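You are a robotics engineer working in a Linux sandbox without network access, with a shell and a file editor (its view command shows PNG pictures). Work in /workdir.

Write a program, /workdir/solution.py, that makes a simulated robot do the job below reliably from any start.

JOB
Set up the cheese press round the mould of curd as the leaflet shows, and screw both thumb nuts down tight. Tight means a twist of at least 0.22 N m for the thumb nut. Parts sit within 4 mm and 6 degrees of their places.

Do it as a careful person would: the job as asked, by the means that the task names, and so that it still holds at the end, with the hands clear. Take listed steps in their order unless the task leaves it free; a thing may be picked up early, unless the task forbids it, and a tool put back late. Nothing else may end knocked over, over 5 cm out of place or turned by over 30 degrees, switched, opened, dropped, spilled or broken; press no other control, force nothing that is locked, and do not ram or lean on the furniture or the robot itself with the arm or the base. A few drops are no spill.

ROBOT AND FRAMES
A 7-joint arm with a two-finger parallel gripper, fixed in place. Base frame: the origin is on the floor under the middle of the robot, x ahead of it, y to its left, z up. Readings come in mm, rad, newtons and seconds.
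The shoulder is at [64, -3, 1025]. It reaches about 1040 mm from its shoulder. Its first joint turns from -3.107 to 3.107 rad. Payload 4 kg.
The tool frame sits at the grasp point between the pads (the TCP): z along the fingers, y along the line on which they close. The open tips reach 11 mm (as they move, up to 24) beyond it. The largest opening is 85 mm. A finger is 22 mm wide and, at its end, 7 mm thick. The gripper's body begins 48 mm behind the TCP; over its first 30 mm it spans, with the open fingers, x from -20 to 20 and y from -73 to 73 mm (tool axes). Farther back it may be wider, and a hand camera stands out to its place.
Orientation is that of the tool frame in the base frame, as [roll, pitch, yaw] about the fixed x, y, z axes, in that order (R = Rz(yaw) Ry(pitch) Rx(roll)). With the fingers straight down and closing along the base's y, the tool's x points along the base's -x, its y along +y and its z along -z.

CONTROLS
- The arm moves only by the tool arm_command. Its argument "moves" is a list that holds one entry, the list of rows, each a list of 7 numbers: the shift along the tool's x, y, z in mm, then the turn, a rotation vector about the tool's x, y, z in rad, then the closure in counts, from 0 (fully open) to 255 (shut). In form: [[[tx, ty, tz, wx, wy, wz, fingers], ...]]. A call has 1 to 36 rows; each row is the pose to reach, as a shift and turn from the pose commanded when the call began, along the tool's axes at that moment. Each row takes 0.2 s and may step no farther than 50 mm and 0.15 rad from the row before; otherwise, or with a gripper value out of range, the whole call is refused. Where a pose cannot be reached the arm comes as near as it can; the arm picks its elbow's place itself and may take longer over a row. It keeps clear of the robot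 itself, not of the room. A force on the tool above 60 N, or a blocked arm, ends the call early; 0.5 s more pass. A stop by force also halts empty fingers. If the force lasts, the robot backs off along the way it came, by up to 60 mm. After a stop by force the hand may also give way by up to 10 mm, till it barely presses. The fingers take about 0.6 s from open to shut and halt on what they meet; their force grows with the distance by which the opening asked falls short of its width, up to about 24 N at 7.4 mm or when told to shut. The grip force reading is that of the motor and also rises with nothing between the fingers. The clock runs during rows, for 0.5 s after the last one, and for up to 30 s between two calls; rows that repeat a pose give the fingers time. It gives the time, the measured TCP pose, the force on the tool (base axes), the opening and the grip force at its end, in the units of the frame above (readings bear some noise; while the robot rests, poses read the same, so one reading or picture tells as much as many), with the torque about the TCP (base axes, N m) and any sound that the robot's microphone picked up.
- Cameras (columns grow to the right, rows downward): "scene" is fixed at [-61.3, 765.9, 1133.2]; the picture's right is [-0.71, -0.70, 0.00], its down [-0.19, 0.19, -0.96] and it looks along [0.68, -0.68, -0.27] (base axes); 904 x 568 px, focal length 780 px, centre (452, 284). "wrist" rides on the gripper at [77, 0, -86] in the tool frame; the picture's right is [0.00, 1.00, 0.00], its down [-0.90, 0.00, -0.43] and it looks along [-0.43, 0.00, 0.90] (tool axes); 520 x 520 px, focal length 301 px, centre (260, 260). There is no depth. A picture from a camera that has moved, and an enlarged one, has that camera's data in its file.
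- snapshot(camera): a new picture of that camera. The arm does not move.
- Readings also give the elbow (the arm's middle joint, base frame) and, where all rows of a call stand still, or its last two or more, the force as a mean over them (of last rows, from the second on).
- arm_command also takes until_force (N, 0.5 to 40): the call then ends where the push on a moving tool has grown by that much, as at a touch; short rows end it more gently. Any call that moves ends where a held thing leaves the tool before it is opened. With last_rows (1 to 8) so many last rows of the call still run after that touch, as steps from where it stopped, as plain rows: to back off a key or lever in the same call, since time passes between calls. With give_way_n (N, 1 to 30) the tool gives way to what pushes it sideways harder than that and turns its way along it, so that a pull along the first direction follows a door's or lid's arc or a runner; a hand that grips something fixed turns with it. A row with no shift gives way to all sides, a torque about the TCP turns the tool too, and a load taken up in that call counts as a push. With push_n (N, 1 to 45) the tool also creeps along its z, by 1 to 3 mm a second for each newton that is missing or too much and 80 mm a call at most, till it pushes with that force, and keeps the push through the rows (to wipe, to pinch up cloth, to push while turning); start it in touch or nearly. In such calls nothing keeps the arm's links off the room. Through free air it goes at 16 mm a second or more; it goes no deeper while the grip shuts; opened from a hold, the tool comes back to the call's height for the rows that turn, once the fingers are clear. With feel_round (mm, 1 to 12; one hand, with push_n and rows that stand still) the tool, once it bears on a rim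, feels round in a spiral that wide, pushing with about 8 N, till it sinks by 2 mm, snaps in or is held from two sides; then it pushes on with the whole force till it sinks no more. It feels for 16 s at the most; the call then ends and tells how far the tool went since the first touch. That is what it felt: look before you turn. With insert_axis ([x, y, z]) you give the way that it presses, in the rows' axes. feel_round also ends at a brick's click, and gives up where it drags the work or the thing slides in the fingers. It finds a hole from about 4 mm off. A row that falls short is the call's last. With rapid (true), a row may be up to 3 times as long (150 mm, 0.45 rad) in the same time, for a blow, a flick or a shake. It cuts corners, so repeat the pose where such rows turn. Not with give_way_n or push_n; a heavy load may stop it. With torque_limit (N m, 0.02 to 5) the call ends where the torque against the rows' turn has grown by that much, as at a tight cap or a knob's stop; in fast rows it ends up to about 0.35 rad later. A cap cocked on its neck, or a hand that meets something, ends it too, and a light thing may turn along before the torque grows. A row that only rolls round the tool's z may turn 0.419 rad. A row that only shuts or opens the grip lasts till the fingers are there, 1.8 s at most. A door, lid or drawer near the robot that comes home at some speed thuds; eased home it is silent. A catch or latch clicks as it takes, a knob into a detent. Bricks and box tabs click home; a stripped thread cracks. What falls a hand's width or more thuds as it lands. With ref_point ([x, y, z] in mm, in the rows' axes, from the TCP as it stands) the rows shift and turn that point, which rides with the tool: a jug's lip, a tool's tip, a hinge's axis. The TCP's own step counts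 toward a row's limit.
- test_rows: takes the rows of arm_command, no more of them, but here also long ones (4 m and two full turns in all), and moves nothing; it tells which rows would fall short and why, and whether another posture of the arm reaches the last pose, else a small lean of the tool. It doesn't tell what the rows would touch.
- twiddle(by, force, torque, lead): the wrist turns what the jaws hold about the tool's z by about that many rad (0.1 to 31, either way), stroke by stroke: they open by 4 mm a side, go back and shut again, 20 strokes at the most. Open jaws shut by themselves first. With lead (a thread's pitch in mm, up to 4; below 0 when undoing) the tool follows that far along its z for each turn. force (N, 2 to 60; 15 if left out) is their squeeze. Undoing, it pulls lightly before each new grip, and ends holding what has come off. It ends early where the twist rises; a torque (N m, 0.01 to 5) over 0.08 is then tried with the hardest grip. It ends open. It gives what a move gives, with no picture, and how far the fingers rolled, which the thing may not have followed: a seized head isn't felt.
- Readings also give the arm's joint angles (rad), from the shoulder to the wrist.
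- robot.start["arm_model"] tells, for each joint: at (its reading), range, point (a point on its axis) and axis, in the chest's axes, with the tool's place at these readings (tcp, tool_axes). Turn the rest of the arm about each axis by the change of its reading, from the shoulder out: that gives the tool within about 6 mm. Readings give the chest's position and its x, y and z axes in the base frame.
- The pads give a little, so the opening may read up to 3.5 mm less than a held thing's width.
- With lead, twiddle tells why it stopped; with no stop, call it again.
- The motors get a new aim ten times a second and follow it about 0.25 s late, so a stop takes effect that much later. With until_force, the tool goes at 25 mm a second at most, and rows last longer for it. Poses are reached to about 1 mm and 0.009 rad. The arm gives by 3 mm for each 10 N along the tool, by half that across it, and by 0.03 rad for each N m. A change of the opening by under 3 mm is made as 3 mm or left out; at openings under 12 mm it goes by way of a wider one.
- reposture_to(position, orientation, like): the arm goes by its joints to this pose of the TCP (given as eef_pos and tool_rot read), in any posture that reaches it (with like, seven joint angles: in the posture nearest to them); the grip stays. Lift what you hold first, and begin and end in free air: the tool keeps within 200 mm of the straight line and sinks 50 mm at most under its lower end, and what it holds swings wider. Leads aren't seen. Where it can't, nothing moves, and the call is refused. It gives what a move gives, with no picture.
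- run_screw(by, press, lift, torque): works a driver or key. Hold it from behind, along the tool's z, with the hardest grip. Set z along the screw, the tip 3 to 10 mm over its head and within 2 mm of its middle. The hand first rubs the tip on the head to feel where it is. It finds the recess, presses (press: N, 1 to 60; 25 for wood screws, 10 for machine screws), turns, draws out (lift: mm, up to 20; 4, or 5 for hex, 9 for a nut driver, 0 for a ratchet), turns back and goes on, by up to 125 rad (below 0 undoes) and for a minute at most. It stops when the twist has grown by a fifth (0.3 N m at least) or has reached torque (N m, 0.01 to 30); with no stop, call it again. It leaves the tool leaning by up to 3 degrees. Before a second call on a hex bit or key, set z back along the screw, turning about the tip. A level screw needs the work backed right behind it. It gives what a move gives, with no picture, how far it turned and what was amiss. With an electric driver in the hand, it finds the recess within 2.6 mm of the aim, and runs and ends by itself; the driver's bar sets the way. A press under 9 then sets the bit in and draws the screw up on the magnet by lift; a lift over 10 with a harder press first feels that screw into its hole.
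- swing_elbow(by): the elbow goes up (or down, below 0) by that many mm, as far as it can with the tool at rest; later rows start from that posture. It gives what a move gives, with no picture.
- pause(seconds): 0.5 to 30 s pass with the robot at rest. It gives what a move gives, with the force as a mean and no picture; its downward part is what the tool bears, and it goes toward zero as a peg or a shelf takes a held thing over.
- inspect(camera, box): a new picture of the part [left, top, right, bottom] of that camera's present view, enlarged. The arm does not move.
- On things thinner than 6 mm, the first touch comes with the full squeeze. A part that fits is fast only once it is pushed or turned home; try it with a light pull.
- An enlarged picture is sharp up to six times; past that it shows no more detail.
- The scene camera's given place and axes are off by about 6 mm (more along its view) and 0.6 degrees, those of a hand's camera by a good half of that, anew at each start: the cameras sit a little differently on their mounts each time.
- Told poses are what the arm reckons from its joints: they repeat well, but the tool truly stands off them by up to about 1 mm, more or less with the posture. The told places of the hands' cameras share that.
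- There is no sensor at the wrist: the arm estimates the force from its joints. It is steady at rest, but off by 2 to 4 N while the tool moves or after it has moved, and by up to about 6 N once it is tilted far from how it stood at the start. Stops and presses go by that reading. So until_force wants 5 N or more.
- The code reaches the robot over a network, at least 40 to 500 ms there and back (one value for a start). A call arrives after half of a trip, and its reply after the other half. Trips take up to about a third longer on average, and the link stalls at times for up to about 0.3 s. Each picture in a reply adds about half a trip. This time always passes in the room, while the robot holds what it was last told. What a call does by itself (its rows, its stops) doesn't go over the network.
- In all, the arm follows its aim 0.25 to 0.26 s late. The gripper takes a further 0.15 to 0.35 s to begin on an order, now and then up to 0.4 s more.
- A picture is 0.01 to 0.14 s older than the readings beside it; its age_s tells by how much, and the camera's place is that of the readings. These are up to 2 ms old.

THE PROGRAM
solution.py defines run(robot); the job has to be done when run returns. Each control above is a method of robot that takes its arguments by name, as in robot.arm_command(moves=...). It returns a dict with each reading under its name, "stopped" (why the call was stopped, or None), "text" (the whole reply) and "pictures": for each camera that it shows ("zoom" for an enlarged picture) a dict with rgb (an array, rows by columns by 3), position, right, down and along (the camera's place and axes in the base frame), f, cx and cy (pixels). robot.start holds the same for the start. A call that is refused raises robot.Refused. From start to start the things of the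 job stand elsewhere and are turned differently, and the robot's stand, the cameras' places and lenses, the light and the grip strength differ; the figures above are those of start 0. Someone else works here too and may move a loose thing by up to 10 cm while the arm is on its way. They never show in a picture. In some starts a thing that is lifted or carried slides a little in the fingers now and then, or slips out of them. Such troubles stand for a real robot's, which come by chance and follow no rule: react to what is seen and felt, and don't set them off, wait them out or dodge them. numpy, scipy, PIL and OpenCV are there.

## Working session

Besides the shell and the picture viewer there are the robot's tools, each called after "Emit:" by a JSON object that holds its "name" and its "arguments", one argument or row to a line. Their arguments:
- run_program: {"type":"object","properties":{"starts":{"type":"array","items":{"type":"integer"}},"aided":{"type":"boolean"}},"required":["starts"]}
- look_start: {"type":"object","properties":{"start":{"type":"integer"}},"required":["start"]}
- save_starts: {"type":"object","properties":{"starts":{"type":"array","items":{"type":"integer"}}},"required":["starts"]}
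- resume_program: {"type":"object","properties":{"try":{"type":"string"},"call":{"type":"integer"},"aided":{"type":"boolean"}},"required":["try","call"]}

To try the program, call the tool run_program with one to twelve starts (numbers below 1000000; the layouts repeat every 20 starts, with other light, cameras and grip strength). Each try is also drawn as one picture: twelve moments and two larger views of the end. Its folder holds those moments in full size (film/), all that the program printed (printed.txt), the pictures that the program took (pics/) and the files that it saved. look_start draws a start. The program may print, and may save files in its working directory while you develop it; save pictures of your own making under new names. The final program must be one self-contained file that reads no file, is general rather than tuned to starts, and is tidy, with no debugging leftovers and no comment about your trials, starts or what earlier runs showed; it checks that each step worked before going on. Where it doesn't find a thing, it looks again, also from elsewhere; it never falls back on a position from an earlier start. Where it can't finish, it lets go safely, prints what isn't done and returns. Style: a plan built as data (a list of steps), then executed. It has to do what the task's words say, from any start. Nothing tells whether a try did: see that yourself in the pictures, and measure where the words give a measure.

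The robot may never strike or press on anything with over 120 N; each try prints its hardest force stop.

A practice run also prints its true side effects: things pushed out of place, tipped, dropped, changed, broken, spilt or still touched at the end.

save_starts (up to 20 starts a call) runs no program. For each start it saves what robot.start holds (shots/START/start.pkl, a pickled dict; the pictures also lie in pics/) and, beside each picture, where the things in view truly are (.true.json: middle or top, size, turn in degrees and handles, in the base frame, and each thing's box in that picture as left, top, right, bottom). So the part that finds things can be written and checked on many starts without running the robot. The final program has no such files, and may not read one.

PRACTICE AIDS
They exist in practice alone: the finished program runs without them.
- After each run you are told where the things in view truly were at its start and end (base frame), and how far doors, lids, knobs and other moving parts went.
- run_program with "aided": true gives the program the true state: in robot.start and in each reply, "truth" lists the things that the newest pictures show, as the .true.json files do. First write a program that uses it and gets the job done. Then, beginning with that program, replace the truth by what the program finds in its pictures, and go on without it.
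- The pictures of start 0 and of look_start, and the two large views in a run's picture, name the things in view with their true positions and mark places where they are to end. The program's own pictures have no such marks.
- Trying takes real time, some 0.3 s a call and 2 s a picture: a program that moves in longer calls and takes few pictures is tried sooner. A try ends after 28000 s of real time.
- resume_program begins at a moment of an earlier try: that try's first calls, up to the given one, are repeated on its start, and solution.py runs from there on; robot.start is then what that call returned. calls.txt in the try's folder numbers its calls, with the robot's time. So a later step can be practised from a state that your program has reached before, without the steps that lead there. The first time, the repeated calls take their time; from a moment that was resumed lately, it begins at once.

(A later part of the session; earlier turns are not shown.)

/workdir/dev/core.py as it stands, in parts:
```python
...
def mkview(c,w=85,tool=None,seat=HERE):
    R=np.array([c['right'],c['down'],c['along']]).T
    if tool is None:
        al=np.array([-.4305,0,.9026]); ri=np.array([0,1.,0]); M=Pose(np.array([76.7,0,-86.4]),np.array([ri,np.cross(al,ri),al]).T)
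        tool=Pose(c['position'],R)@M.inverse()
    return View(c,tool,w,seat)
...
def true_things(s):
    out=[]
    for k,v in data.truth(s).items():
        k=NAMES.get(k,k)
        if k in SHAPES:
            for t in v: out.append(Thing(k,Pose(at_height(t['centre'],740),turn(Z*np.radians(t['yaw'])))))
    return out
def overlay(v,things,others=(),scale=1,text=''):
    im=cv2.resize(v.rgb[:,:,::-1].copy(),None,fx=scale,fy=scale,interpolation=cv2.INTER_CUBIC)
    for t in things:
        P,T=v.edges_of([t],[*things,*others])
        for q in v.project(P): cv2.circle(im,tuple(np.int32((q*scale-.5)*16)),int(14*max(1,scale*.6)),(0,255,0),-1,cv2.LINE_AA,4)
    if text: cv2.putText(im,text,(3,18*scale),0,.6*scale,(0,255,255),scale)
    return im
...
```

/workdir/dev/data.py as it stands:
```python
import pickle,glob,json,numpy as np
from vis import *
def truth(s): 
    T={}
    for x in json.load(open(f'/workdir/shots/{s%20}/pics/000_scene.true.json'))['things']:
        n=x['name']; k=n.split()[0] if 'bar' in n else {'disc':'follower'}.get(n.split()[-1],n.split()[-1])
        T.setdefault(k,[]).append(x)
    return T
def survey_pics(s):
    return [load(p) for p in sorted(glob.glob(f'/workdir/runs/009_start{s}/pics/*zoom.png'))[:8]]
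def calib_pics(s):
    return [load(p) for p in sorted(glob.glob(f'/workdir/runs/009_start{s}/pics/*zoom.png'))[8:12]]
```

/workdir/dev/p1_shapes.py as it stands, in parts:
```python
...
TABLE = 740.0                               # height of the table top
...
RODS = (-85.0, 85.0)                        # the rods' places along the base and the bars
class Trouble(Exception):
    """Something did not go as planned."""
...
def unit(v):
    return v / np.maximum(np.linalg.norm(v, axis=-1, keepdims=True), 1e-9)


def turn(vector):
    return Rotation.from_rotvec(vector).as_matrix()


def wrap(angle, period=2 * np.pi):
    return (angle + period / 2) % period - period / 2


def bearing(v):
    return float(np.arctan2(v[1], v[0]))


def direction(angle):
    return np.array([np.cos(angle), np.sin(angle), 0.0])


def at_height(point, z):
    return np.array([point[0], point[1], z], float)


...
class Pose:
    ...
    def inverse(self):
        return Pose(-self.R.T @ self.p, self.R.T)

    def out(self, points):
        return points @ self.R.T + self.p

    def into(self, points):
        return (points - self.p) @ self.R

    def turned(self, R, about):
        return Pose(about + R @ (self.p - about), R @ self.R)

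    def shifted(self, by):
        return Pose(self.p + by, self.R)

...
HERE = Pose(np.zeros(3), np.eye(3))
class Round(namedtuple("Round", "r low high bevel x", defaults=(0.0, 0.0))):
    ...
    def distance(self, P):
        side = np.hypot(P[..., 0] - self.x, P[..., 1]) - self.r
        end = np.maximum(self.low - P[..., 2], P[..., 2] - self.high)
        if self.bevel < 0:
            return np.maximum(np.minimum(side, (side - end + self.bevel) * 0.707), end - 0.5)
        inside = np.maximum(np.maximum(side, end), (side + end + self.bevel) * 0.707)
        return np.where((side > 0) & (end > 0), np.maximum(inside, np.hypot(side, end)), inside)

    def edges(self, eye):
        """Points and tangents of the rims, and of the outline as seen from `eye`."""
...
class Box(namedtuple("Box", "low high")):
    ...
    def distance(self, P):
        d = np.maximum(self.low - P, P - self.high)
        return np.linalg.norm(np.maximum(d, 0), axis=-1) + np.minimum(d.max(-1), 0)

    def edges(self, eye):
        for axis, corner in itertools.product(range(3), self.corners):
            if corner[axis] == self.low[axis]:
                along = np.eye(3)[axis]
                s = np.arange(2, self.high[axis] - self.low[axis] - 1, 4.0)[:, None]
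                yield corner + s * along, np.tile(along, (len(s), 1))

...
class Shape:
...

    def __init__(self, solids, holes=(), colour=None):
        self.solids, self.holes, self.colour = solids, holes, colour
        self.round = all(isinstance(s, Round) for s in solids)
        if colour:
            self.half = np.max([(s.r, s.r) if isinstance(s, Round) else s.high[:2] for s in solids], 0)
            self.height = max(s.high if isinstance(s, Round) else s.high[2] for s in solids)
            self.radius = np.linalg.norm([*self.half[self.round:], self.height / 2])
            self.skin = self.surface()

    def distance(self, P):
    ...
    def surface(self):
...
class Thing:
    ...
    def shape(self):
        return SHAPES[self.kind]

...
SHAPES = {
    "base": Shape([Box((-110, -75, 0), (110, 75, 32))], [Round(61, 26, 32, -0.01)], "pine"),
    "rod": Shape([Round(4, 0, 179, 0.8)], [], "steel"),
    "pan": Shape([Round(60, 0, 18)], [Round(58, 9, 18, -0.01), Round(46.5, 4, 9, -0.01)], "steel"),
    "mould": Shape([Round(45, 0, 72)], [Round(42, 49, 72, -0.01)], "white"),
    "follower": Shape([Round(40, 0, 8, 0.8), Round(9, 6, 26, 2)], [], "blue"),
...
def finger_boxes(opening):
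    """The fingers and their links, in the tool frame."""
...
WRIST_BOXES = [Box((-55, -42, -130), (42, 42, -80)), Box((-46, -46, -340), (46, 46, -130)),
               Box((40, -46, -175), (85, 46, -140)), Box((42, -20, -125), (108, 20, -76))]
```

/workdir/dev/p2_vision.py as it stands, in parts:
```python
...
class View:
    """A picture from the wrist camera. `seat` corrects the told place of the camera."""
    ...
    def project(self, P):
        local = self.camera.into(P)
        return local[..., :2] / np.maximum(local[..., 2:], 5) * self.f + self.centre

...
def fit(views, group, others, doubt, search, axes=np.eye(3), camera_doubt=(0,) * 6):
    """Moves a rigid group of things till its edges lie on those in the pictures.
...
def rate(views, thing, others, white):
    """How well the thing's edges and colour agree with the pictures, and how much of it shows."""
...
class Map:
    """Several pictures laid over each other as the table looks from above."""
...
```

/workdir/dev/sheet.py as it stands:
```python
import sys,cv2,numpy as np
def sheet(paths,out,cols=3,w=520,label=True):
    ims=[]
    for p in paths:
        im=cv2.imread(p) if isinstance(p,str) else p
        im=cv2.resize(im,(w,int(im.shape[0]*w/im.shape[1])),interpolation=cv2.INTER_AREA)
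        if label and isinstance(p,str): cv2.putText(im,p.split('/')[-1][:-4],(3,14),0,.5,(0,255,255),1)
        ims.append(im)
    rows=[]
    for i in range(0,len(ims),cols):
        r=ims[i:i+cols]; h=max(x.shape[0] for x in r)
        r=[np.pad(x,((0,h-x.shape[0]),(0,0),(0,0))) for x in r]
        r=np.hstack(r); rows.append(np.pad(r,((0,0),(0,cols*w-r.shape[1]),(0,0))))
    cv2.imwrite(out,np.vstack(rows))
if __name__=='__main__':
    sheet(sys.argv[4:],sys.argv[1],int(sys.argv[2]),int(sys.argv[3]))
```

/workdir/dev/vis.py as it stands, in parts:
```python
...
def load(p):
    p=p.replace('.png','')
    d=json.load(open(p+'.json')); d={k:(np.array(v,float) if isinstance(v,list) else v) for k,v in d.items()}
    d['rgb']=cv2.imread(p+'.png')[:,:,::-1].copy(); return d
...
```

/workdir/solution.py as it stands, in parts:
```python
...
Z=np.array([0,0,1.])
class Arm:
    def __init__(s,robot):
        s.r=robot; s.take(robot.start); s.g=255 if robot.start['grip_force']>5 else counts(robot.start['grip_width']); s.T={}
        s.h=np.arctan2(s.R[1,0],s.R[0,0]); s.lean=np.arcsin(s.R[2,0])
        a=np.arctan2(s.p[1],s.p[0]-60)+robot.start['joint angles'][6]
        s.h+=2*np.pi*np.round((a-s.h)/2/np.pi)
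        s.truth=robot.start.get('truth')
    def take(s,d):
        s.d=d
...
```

View /workdir/v/a.png

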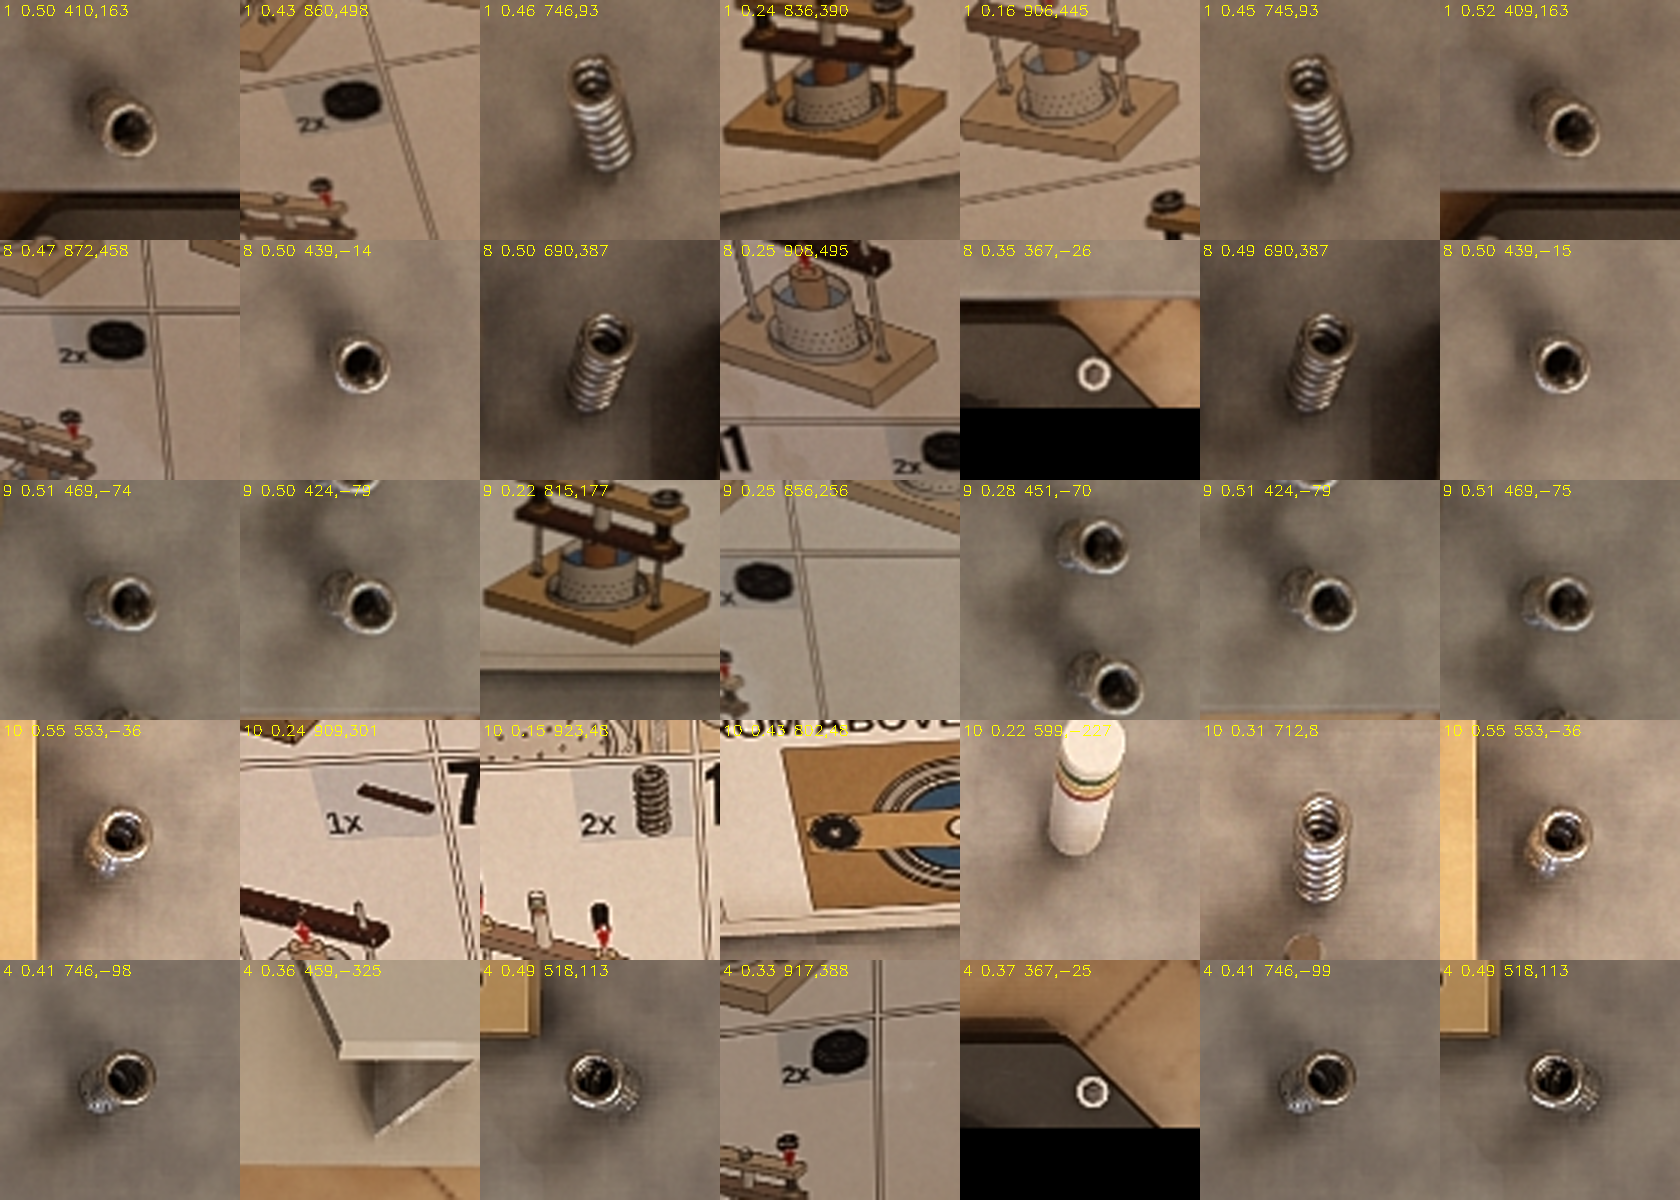

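```bash
cd /workdir/dev; cat > t4.py <<'EOF'
from core import *
import sys
def rods_of(b): return [Thing('rod',b.pose@Pose(np.array([x,0,38.]),np.eye(3))) for x in RODS]
def calib(s):
    log=pickle.load(open(f'/workdir/runs/009_start{s}/log.pkl','rb'))
    V=[mkview(l['pic'],tool=Pose(l['p'],l['R'])) for l in log[:12]]; T=true_things(s); b=T[0]; p0=b.pose.p
    G=[b,*rods_of(b)]
    fit(V,G,[],[20,20,0,0,0,.05],18,camera_doubt=[4,4,4,.008,.008,.008])
    fit(V,G,[],[20,20,0,0,0,.05],3,camera_doubt=[4,4,4,.008,.008,.008])
    seat=V[0].told.inverse()@V[0].camera
    white=np.median(np.vstack([v.log[::4,::4].reshape(-1,3) for v in V[:8]]),0)
    return log,V,G,seat,white,b.pose.p-p0
KEY={'post':'post','pan':'pan','mould':'mould','disc':'follower','block':'block','dark':'dark bar','pale':'pale bar','seat':'seat','coil':'spring','nut':'nut'}
if __name__=='__main__':
  ims=[]
  for s in (1,2,3,5,8,9,10,12):
    t0=time.time(); log,V,G,seat,white,d=calib(s)
    print(s,d,seat.p,np.degrees(Rotation.from_matrix(seat.R).as_rotvec()),[round(rate(V,g,G,white).edges,2) for g in G],round(time.time()-t0,1))
    T=true_things(s); out=[]
    for l in log[12:]:
        kind=[v for k,v in KEY.items() if k in l['tag']][0]
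        v=mkview(l['pic'],tool=Pose(l['p'],l['R']),seat=seat)
        t=min([t for t in T if t.kind==kind],key=lambda t:np.linalg.norm(v.project(t.middle)-260)); p0=t.pose.p
        fit([v],[t],T+G,[9,9,0,0,0,0 if t.shape.round else .05],5); r=rate([v],t,T+G,white)
        out.append(f'{kind[:4]}{(t.pose.p-p0)[:2].round(1)}{r.edges:.2f}')
        if s in (1,10) and kind in ('spring','nut','seat','post','pan','mould'): ims.append(overlay(v,[t],scale=2) if s==1 else v.rgb[:,:,::-1].copy())
    print('   ',*out)
  sheet(ims,'/workdir/v/a.png',6,330)
EOF
python3 t4.py
```

```text
1 [ 0.25  0.21 -0.  ] [0.09 0.26 1.52] [-0.24 -0.15 -0.05] [np.float64(0.9), np.float64(0.71), np.float64(0.69)] 1.5
    post[ 0.4 -0.6]0.80 pan[ 0.6 -0. ]0.80 moul[0.9 0.8]0.78 foll[0.7 0.6]0.87 bloc[0.5 0.9]0.86 dark[0.8 0.1]0.86 pale[-0.1  0.2]0.93 seat[0.  0.9]0.86 spri[0.  0.7]0.72 seat[0.7 0.3]0.85 spri[0.1 0.1]0.64 nut[1.  0.6]0.79 nut[ 0.3 -0.4]0.75
2 [1.85 0.52 0.  ] [ 1.04 -1.47  3.65] [ 0.1  -0.17  0.01] [np.float64(0.88), np.float64(0.7), np.float64(0.7)] 1.6
    post[1.3 0.3]0.76 pan[2.3 0.4]0.73 moul[2.3 0.4]0.81 foll[1.4 0.4]0.85 bloc[ 1.8 -0.2]0.87 dark[1.9 0.6]0.81 pale[1.7 0. ]0.92 seat[1.2 0. ]0.85 spri[2.2 0.7]0.68 seat[1.8 0.3]0.85 spri[ 1.4 -0.1]0.63 nut[0.8 0.3]0.76 nut[1.1 0.4]0.76
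3 [-0.85  0.48  0.  ] [2.06 1.96 4.98] [-0.52  0.24  0.02] [np.float64(0.88), np.float64(0.71), np.float64(0.71)] 1.6
    post[-0.5  0.2]0.81 pan[-1.6  0.4]0.76 moul[-0.9  0.6]0.76 foll[-0.7 -0.4]0.87 bloc[-0.1 -0.3]0.86 dark[-1.1 -1. ]0.84 pale[-1.2 -0.1]0.92 seat[-1.5 -0.8]0.87 spri[-0.7  0.1]0.66 seat[-0.3 -0.3]0.85 spri[-1.4 -0.6]0.66 nut[-1.2 -0.3]0.78 nut[-1.1  0.5]0.78
5 [-1.28 -0.82  0.  ] [ 1.34 -2.05  4.58] [ 0.12 -0.5  -0.11] [np.float64(0.89), np.float64(0.67), np.float64(0.72)] 1.7
    post[-2.3 -0.3]0.80 pan[-1.7 -1.3]0.74 moul[-1.3 -1.1]0.80 foll[-2.  -0.7]0.86 bloc[-1.9 -0.5]0.86 dark[-1.2 -1.5]0.85 pale[-1.5 -1.2]0.92 seat[-1.4 -1. ]0.87 spri[-2.1 -0.4]0.67 seat[-1.4 -0.9]0.85 spri[-2.  -0.3]0.66 nut[-1.6 -1. ]0.77 nut[-1.5 -0.8]0.74
8 [ 0.87 -1.8   0.  ] [ 3.41  0.85 -4.16] [-0.19 -0.07  0.03] [np.float64(0.89), np.float64(0.68), np.float64(0.69)] 1.6
    post[ 0.3 -2.2]0.81 pan[ 1.2 -1.7]0.78 moul[ 0.7 -1.7]0.81 foll[ 1.6 -1.6]0.86 bloc[ 0.6 -1.5]0.88 dark[ 1.1 -1.5]0.87 pale[ 1.5 -1.4]0.92 seat[ 0.8 -1.5]0.88 spri[ 0.2 -1.2]0.72 seat[ 0.8 -2.3]0.87 spri[ 0.2 -1.4]0.64 nut[ 0.8 -2.4]0.80 nut[ 0.4 -2. ]0.80
9 [-0.4 -0.9  0. ] [ 2.59  2.57 -2.61] [-0.05 -0.01  0.05] [np.float64(0.87), np.float64(0.66), np.float64(0.66)] 1.5
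    post[-0.1 -0.6]0.80 pan[-0.4  0.3]0.74 moul[ 0.1 -1.5]0.80 foll[ 0.7 -0.8]0.85 bloc[ 0.5 -0.2]0.86 dark[ 0.5 -1.1]0.83 pale[ 0.7 -1.4]0.92 seat[ 0.4 -0.2]0.87 spri[ 0.4 -0.4]0.61 seat[-0.4 -0.4]0.85 spri[ 0.4 -0.1]0.64 nut[-0.4 -0.6]0.79 nut[-0.3 -1.3]0.73
10 [-0.52  0.93  0.  ] [ 0.65 -2.81 -7.32] [-0.16 -0.09  0.15] [np.float64(0.88), np.float64(0.7), np.float64(0.67)] 1.4
    post[0.3 0.8]0.80 pan[-0.9  1. ]0.75 moul[-1.   0.8]0.81 foll[-0.2  1.4]0.86 bloc[-0.4  1.3]0.85 dark[-1.2  1.5]0.82 pale[-0.8  1.4]0.92 seat[0.3 1.2]0.88 spri[-0.1  1.1]0.62 seat[0.2 1.3]0.87 spri[-0.1  0.8]0.71 nut[-0.1  1.1]0.76 nut[-0.4  1. ]0.75
12 [-0.56  0.62 -0.  ] [1.6  2.92 2.6 ] [ 0.06 -0.05  0.  ] [np.float64(0.88), np.float64(0.73), np.float64(0.73)] 1.4
    post[-0.2  0.7]0.81 pan[0.6 1.2]0.74 moul[0.4 1.4]0.78 foll[-0.3  0.6]0.86 bloc[-0.3  0.7]0.88 dark[-0.2  1.1]0.86 pale[-0.7  1.4]0.93 seat[0.1 0.9]0.85 spri[-0.3  0.5]0.71 seat[-0.1  1.2]0.87 spri[-0.8  1.3]0.66 nut[-0.5  0.8]0.75 nut[-0.2  0.7]0.75
```

View /workdir/v/a.png

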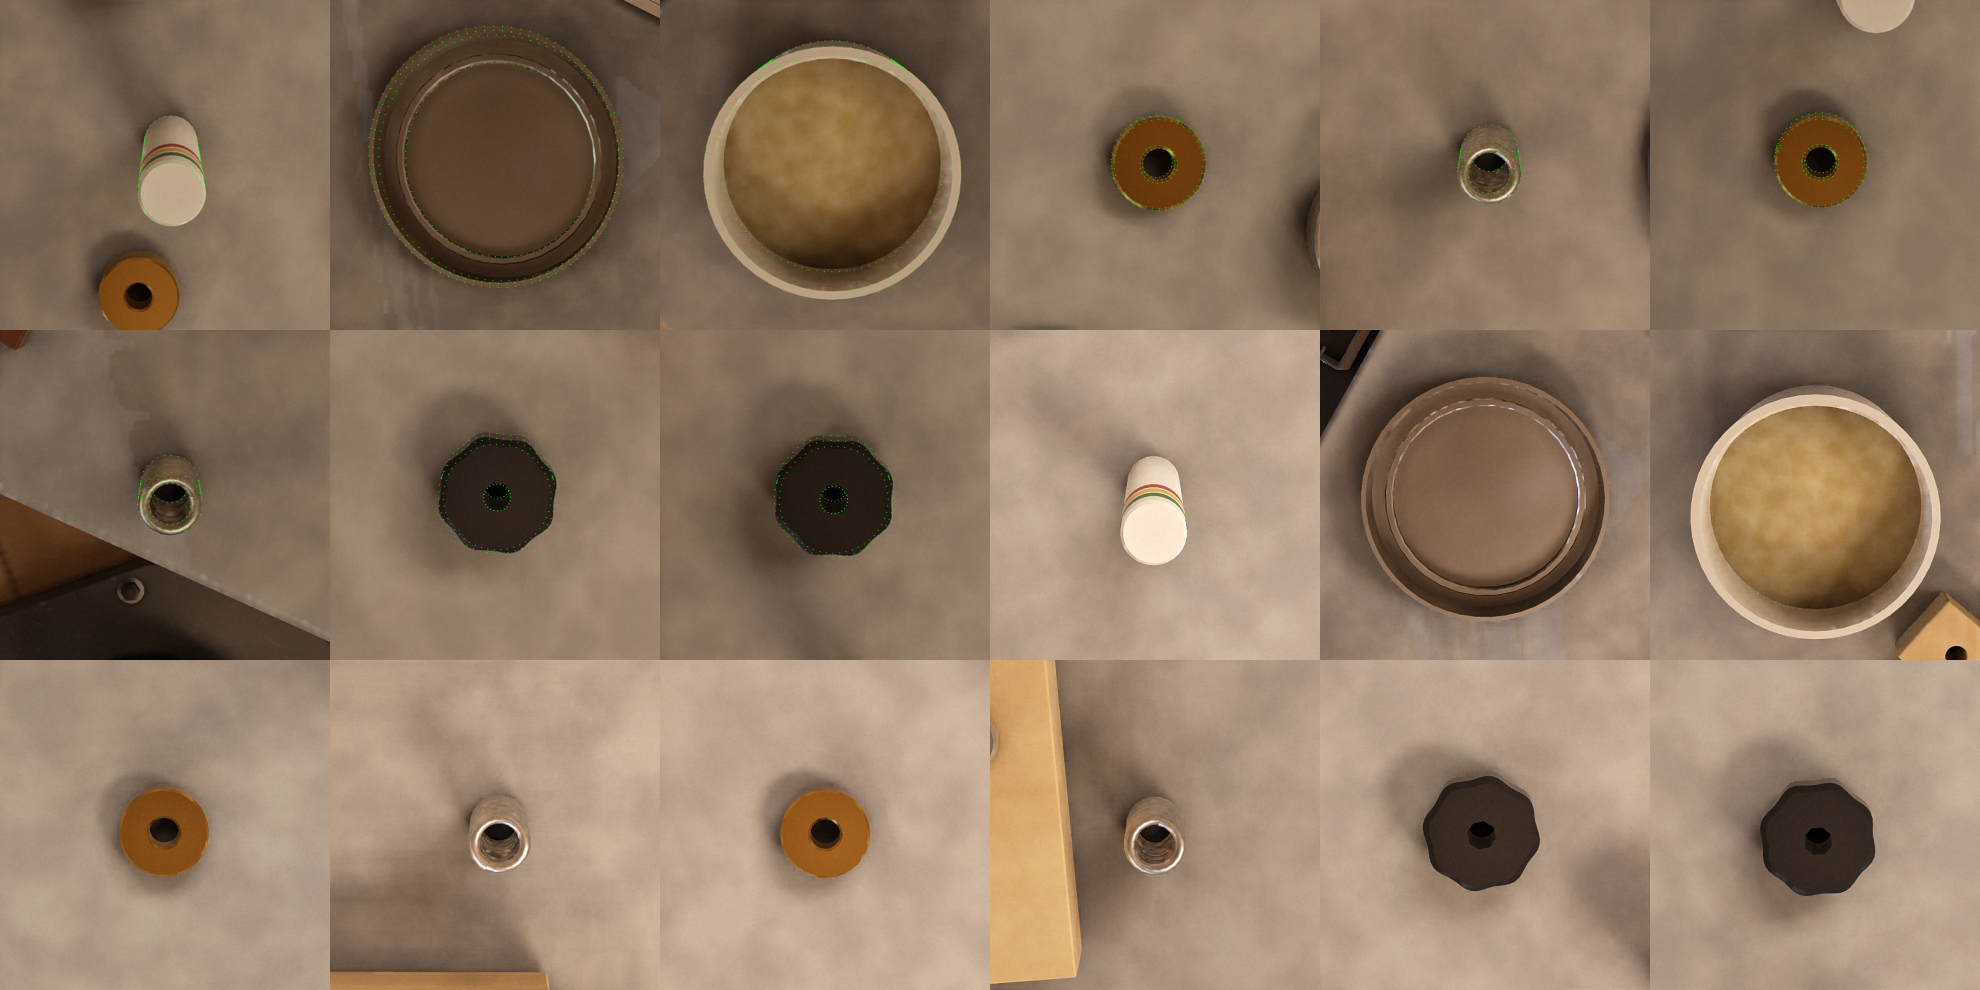

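```bash
cd /workdir/dev; cat >> p2_vision.py <<'EOF'


def triangulate(views):
    """Points that stand over the table, from marks that show in two pictures."""
    sift, matcher, marks, points = cv2.SIFT_create(contrastThreshold=0.015), cv2.BFMatcher(), [], []
    for view in views:
        keys, looks = sift.detectAndCompute(cv2.cvtColor(view.rgb, cv2.COLOR_RGB2GRAY), np.uint8(view.free))
        if len(keys) > 2:
            rays = np.c_[(cv2.KeyPoint_convert(keys) + 0.5 - view.centre) / view.f, np.ones(len(keys))]
            marks.append((view.camera.p, unit(rays) @ view.camera.R.T, looks))
    for (eye, rays, looks), (eye2, rays2, looks2) in itertools.combinations(marks, 2):
        baseline = eye2 - eye
        if 40 < np.linalg.norm(baseline) < 330:
            in_plane = np.uint8(abs(unit(np.cross(baseline, rays)) @ rays2.T) < 0.005)
            for match in matcher.knnMatch(looks, looks2, 2, in_plane):
                if len(match) == 2 and match[0].distance < min(0.7 * match[1].distance, 260):
                    a, b = rays[match[0].queryIdx], rays2[match[0].trainIdx]
                    points.append(eye + a * np.linalg.lstsq(np.c_[a, -b], baseline, rcond=None)[0][0])
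    P = np.reshape(points, (-1, 3))
    P = P[(P[:, 2] > TABLE + 10) & (P[:, 2] < TABLE + 300)]
    P = P[np.unique(np.round(P / 6), axis=0, return_index=True)[1]]
    return P[cKDTree(P).query_ball_point(P, 35, return_length=True) > 3]
EOF
cat > p3_arm.py <<'EOF'


# ---------------------------------------------------------------- the arm

SHOULDER = np.array([60.0, 0.0, 1025.0])
UPPER_ARM, FOREARM, HAND = 420.8, 314.4, 309.5


class Lost(Trouble):
    """The part has left the fingers."""


def attitude(heading, lean=0.0):
    """Fingers down, the camera's side facing `heading`, the fingers leant towards that side."""
    return turn(heading * Z) @ np.diag([1.0, -1.0, -1.0]) @ turn(lean * Y)


def heading_of(tool):
    return bearing(np.cross(Z, tool.R[:, 1]))


def azimuth(point):
    return bearing(point - SHOULDER)


def roll_of(tool):
    """About the angle of the arm's last joint."""
    return wrap(heading_of(tool) - azimuth(tool.p))


def spare_reach(tool):
    """How far this pose lies inside the arm's reach."""
    way = tool.p - HAND * tool.R[:, 2] - SHOULDER
    span = np.linalg.norm(way)
    corner = np.arccos(np.clip((span ** 2 + FOREARM ** 2 - UPPER_ARM ** 2) / (2 * span * FOREARM), -1, 1))
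    rise = np.arcsin(way[2] / span) - corner
    bend = np.arccos((direction(bearing(way)) * np.cos(rise) + Z * np.sin(rise)) @ tool.R[:, 2])
    return min(728 - span, span - 265, (1.98 - bend) * 200)


def within_reach(tool):
    """The pose, drawn in or pushed out as far as the arm needs."""
    outward = direction(azimuth(tool.p))
    way = outward if (tool.p - HAND * tool.R[:, 2] - SHOULDER) @ outward < 300 else -outward
    poses = (tool.shifted(way * s) for s in range(0, 400, 3))
    return next((pose for pose in poses if spare_reach(pose) >= 0), tool)


def line(start, end, step):
    """Poses from `start` to `end`; the hand turns the way round that its last joint allows."""
    sweep = azimuth(end.p) + roll_of(end) - azimuth(start.p) - roll_of(start)
    bend = Rotation.from_matrix((turn(sweep * Z) @ start.R).T @ end.R).as_rotvec()
    rows = max(np.linalg.norm(end.p - start.p) / step, (abs(sweep) + np.linalg.norm(bend)) / 0.13, 1)
    return [Pose(start.p + k * (end.p - start.p), turn(k * sweep * Z) @ start.R @ turn(k * bend))
            for k in np.linspace(0, 1, int(np.ceil(rows)) + 1)[1:]]


class Arm:
    """Moves the tool and the fingers, and takes pictures."""

    def __init__(self, robot):
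        self.robot, self.opening, self.camera_seat = robot, 85.0, HERE
        self.held_width = None
        self.take_up(robot.start)
        first = View(robot.start["pictures"]["wrist"], self.tool, self.width, HERE)
        self.mount = self.tool.inverse() @ first.told
        self.focus, self.side = first.f, len(first.rgb)

    def read(self, reply):
        self.reply, self.width = reply, reply["grip_width"]
        R = Rotation.from_euler("xyz", reply["tool_rot"]).as_matrix()
        self.tool = Pose(np.array(reply["eef_pos"], float), R)

    def take_up(self, reply):
        """Goes on from a pose that was not commanded here."""
        self.read(reply)
        self.aim, self.readings = self.tool, 1

    def follow(self, poses, guard=None):
        """Runs through these poses. With a guard, in N, it stops at a touch and then returns True."""
        options = {"until_force": guard} if guard else {}
        for first in range(0, len(poses), 22):
            stretch = [self.aim, *poses[first:first + 22]]
            steps = [self.aim.inverse() @ pose for pose in stretch[1:]]
            rows = [[*s.p.tolist(), *Rotation.from_matrix(s.R).as_rotvec().tolist(), 3 * (85 - self.opening)]
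                    for s in steps]
            reply = self.robot.arm_command(moves=[rows], **options)
            self.read(reply)
            touched = bool(guard) and "as much as was asked" in (reply["stopped"] or "")
            if touched:
                passed = [p for a, b in zip(stretch, stretch[1:]) for p in line(a, b, 0.2)]
                self.aim = min(passed, key=lambda pose: np.linalg.norm(pose.p - self.tool.p))
            elif reply["stopped"]:
                self.take_up(reply)
            else:
                self.settle(stretch[-1])
            if self.held_width and self.width < min(self.held_width / 2, 8):
                self.held_width = None
                raise Lost("the part slipped out of the fingers")
            if touched:
                return True
            if reply["stopped"]:
                raise Trouble("the arm stopped: " + reply["stopped"])
        return False

    def settle(self, aim):
        """Notes the commanded pose, drawn towards the readings unless the tool is pushed."""
        self.readings += 1
        gain = max(1 / self.readings, 0.2) * (np.linalg.norm(self.reply["wrist_force"]) < 6)
        off = Rotation.from_matrix(aim.R.T @ self.tool.R).as_rotvec()
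        self.aim = Pose(aim.p + gain * (self.tool.p - aim.p), aim.R @ turn(gain * off))

    def move(self, goal, step=25.0, guard=None):
        return self.follow(line(self.aim, goal, step), guard)

    def rise(self, by):
        self.follow(line(self.aim, within_reach(self.aim.shifted(by * Z)), 15))

    def unwind(self):
        """Turns the last joint away from its stop."""
        angle = self.reply["joint angles"][6]
        if abs(angle) > 2.2:
            self.follow([self.aim.turned(turn(-np.sign(angle) * 0.13 * k * Z), self.aim.p) for k in range(1, 8)])

    def fingers(self, opening):
        self.opening, self.held_width = float(opening), None
        for _ in range(3):
            before = self.width
            self.follow([self.aim])
            if abs(self.width - opening) < 1.5 or abs(self.width - before) < 0.5:
                break

    def look(self, point=None, radius=None):
        """The whole picture, or an enlarged one of a ball round this point."""
        if point is None:
            picture = self.robot.snapshot(camera="wrist")["pictures"]["wrist"]
        else:
            x, y, z = (self.tool @ self.mount @ self.camera_seat).into(point)
            half = np.clip(radius * self.focus * np.linalg.norm([x, y, z]) / z ** 2, self.side / 12, self.side / 2)
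            middle = np.clip(np.array([x, y]) / z * self.focus + self.side / 2, half, self.side - half)
            box = [*np.int32(middle - half).tolist(), *(np.int32(middle - half) + int(2 * half)).tolist()]
            picture = self.robot.inspect(camera="wrist", box=box)["pictures"]["zoom"]
        return View(picture, self.tool, self.width, self.camera_seat)
EOF
cat > p4_bench.py <<'EOF'


# ---------------------------------------------------------------- the table and what is on it

# The loose parts and their numbers, those that are easiest to tell first.
KIT = {"follower": 1, "dark bar": 1, "pale bar": 1, "mould": 1, "pan": 1, "block": 1,
       "nut": 2, "seat": 2, "post": 1, "spring": 2}
# Places from which the table is looked over; the second round is for what the first one missed.
SURVEYS = [[(440, y) for y in (-400, -270, -100, 80, 260, 440)] + [(660, y) for y in (400, 220, 40, -140, -310)],
           [(370, y) for y in (-330, -150, 30, 210, 390, 550)] + [(560, y) for y in (490, 310, 130, -50, -230)]
           + [(730, y) for y in (-220, -30, 160)]]
CLUTTER_MARGIN = 25.0


def doubt_on_table(thing):
    return [9, 9, 0, 0, 0, 0 if thing.shape.round else 0.06]


class Bench:
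    """Knows where everything stands, and takes the hand past it."""

    def __init__(self, arm):
        self.arm = arm
        self.press, self.loose = {}, []         # parts that are in place, by name, and the others
        self.held, self.hold = None, None       # the part in the fingers, and its pose in the tool frame
        self.clutter = np.empty((0, 3))         # points on the things that are no parts
        self.phantoms = []                      # places where a closer look showed no part
        self.white = None                       # the colour of the table top

    @property
    def things(self):
        return [*self.press.values(), *self.loose]

    def rate(self, views, thing):
        return rate(views, thing, self.things, self.white)

    def obstacles(self, without=None):
        """Points on everything but the table, each with the distance to keep from it."""
        skins = [t.pose.out(t.shape.hull) for t in self.things if t is not without]
        skirts = [self.clutter - drop * Z for drop in range(0, 280, 40)]
        clutter = np.vstack(skirts)[np.vstack(skirts)[:, 2] > TABLE]
        margins = np.r_[np.zeros(sum(map(len, skins))), np.full(len(clutter), CLUTTER_MARGIN)]
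        return np.vstack([*skins, clutter]), margins

    def gaps(self, tool, opening, obstacles):
        """The distance from each piece of the hand, and from what it holds, to the obstacles."""
        P, margins = tool.into(obstacles[0]), obstacles[1]
        near = (np.hypot(P[:, 0], P[:, 1]) < 170) & (P[:, 2] < 140)
        P, margins = P[near], margins[near]
        pieces = finger_boxes(opening) + WRIST_BOXES + ([Thing(self.held.kind, self.hold)] if self.held else [])
        return np.array([np.min(piece.distance(P) - margins, initial=40) for piece in pieces])

    def travel(self, goal):
        """Takes the hand to a pose, going over whatever is in the way."""
        start, obstacles, best = self.arm.aim, self.obstacles(), (-np.inf, None)
        opening = self.arm.width
        for level in np.arange(0, 360, 30) + max(start.p[2], goal.p[2]):
            stops = [start, *(within_reach(Pose(at_height(t.p, level), t.R)) for t in (start, goal)), goal]
            legs = [[within_reach(pose) for pose in line(a, b, 12)[:-1]] + [b] for a, b in zip(stops, stops[1:])]
            gap = [min(self.gaps(pose, opening, obstacles).min() for pose in leg) for leg in legs]
            merit = min(gap[0] + 17, gap[1], gap[2] + 17, 22)
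            if merit > best[0] + 2:
                best = merit, legs
            if merit >= 20 or level > 1130:
                break
        if best[0] < 8:
            raise Trouble("there is no free way for the hand")
        for leg in best[1]:
            if np.abs(np.r_[leg[-1].p - self.arm.aim.p, 50 * (leg[-1].R - self.arm.aim.R).ravel()]).max() > 1:
                self.arm.follow(thinned(self.arm.aim, leg, 28 if self.held else 42))

    def view_from(self, point, heading, distance, lean=0.25):
        """Takes the camera to look down on this point."""
        R = attitude(heading, lean)
        tool = Pose(point - R @ (self.arm.mount.p + distance * unit(Z - 0.35 * X)), R)
        obstacles = self.obstacles()
        poses = (within_reach(tool.shifted(up * Z)) for up in range(0, 300, 15))
        self.travel(next((p for p in poses if self.gaps(p, self.arm.width, obstacles).min() > 20), tool))

    def survey(self, attempt=0):
        """Looks over the whole table and notes the parts that are not yet in place."""
        arm, views = self.arm, []
        arm.rise(max(1090 - arm.aim.p[2], 0))
        arm.fingers(85)
        for place in SURVEYS[attempt % 2]:
            arm.follow([within_reach(p) for p in line(arm.aim, Pose(at_height(place, 1090), attitude(0, 0.44)), 40)])
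            views.append(arm.look(arm.tool.p + [140, 0, -350], 210))
        if self.white is None:
            self.white = np.median(np.vstack([v.log[::4, ::4].reshape(-1, 3) for v in views]), 0)
        self.loose = []
        self.find_press(views)
        self.note_clutter(triangulate(views))
        chart = Map(views, self.white)
        for kind, number in KIT.items():
            number -= sum(t.kind == kind for t in self.press.values())
            for _, part in self.candidates(chart, kind) if number else []:
                if number and self.has_room(part):
                    self.loose.append(part)
                    number -= 1
        self.note_clutter(self.clutter)

    def note_clutter(self, points):
        self.clutter = points[np.min([t.distance(points) for t in self.things], 0) > 14]

    def has_room(self, part):
        """Whether a part can stand here: not inside another one, nor under anything else."""
        over = self.clutter[self.clutter[:, 2] > TABLE + 100]
        return (all(t.distance(part.pose.out(part.shape.hull)).min() > -3 for t in self.things)
                and np.linalg.norm((over - part.middle)[:, :2], axis=1).min(initial=99) > 25
                and all(kind != part.kind or np.linalg.norm(p - part.middle) > 8 for kind, p in self.phantoms))

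    def candidates(self, chart, kind):
        """Parts of this kind that the pictures show, each with its score, the best first."""
        found = []
        for guess in itertools.islice(filter(self.has_room, chart.guesses(kind, 40)), 8):
            fit(chart.views, [guess], self.things, doubt_on_table(guess), 4)
            rating = self.rate(chart.views, guess)
            if rating.edges > 0.3 and rating.colour > 0.2:
                found.append((rating.edges * min(rating.colour, 0.35), guess))
        return sorted(found, key=lambda item: -item[0])

    def find_press(self, views):
        """Finds the base and its rods. The first time, the camera is calibrated on them."""
        if self.press:
            return self.refit_press(views)
        found = self.candidates(Map(views, self.white), "base")
        if not found or self.rate(views, found[0][1]).edges < 0.45:
            raise Trouble("the base of the press was not found")
        base = found[0][1]
        group = [base] + [Thing("rod", base.pose @ HERE.shifted(x * X + 38 * Z)) for x in RODS]
        self.press = dict(zip(("base", "rod 1", "rod 2"), group))
        views = list(views)
        for swing in (-1.6, 0, 1.6):
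            self.view_from(base.pose.p + 60 * Z, azimuth(base.pose.p) + swing, 360, 0.1)
            views.append(self.arm.look(base.pose.p + 70 * Z, 170))
        for search in (18, 3):
            fit(views, group, [], [20, 20, 0, 0, 0, 0.05], search, camera_doubt=[4] * 3 + [0.008] * 3)
        self.arm.camera_seat = views[0].told.inverse() @ views[0].camera

    def refit_press(self, views):
        """Follows the press, with all that is on it, if it has been shifted."""
        base = self.press["base"]
        before = base.pose
        fit(views, [base], self.things, doubt_on_table(base), 5)
        if self.rate(views, base).edges < 0.5:
            guesses = list(Map(views, self.white).guesses("base", 5))
            for guess in guesses:
                fit(views, [guess], [], doubt_on_table(guess), 4)
            pose = max([base, *guesses], key=lambda t: rate(views, t, [], self.white).edges).pose
            base.pose = pose if pose.R[:, 0] @ before.R[:, 0] > 0 else pose @ Pose(0 * Z, turn(np.pi * Z))
        for thing in self.press.values():
            if thing is not base:
                thing.pose = base.pose @ before.inverse() @ thing.pose
EOF
cat >> p3_arm.py <<'EOF'
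EOF
python3 - <<'EOF'
s=open('/workdir/dev/p3_arm.py').read()
s=s.replace('''class Arm:''','''def thinned(start, poses, step):
    """As few of the poses as keep the rows within this step."""
    kept = [start]
    for pose, following in zip(poses, poses[1:]):
        if len(line(kept[-1], following, step)) > 1:
            kept += line(kept[-1], pose, step)
    return kept[1:] + line(kept[-1], poses[-1], step)


class Arm:''')
open('/workdir/dev/p3_arm.py','w').write(s)
s=open('/workdir/dev/p1_shapes.py').read()
s=s.replace('''    def __init__(self, solids, holes=(), colour=None):
        self.solids, self.holes, self.colour = solids, holes, colour
        self.round = all(isinstance(s, Round) for s in solids)
        if colour:
            self.half = np.max([(s.r, s.r) if isinstance(s, Round) else s.high[:2] for s in solids], 0)
            self.height = max(s.high if isinstance(s, Round) else s.high[2] for s in solids)
            self.radius = np.linalg.norm([*self.half[self.round:], self.height / 2])
            self.skin = self.surface()
''','''    def __init__(self, solids, holes, colour):
        self.solids, self.holes, self.colour = solids, holes, colour
        self.round = isinstance(solids[0], Round)
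        self.half = np.max([(s.r, s.r) if self.round else s.high[:2] for s in solids], 0)
        self.height = max(s.high if self.round else s.high[2] for s in solids)
        self.radius = np.linalg.norm([*self.half[self.round:], self.height / 2])
        self.skin = self.surface()
        points = np.vstack([self.edges(1e4 * Z)[0], self.skin])
        self.hull = points[np.unique(np.round(points / 7), axis=0, return_index=True)[1]]
''')
open('/workdir/dev/p1_shapes.py','w').write(s)
EOF
cat > build.sh <<'EOF'
#!/bin/bash
# usage: build.sh [extra dev modules...]
cd /workdir/dev; cat p[0-9]_*.py "$@" > ../solution.py; python3 -m py_compile ../solution.py && wc -l ../solution.py
EOF
chmod +x build.sh
cat > d_survey.py <<'EOF'

import pickle,time
def run(robot):
    t0=time.time()
    arm=Arm(robot); b=Bench(arm); arm.unwind()
    b.survey()
    print(len(b.loose),len(b.clutter),arm.reply['time_s'],time.time()-t0)
    pickle.dump(dict(things=[(t.kind,t.pose.p,t.pose.R) for t in b.things],clutter=b.clutter,seat=(arm.camera_seat.p,arm.camera_seat.R),white=b.white),open('log.pkl','wb'))
EOF
./build.sh d_survey.py; python3 -c "
from core import *
print({k:(len(s.skin),len(s.hull)) for k,s in SHAPES.items()})
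t=Pose(np.array([500,0,900.]),attitude(.7,.3)); print(heading_of(t),roll_of(t),spare_reach(t))"
```

```text
783 ../solution.py
{'base': (2152, 2011), 'rod': (2064, 133), 'pan': (1718, 549), 'mould': (3698, 698), 'follower': (1618, 274), 'block': (4247, 222), 'dark bar': (2662, 486), 'post': (2470, 106), 'seat': (932, 42), 'spring': (1647, 48), 'pale bar': (2433, 396), 'nut': (1711, 80)}
0.7 0.7000000000000002 146.7469614925639
```

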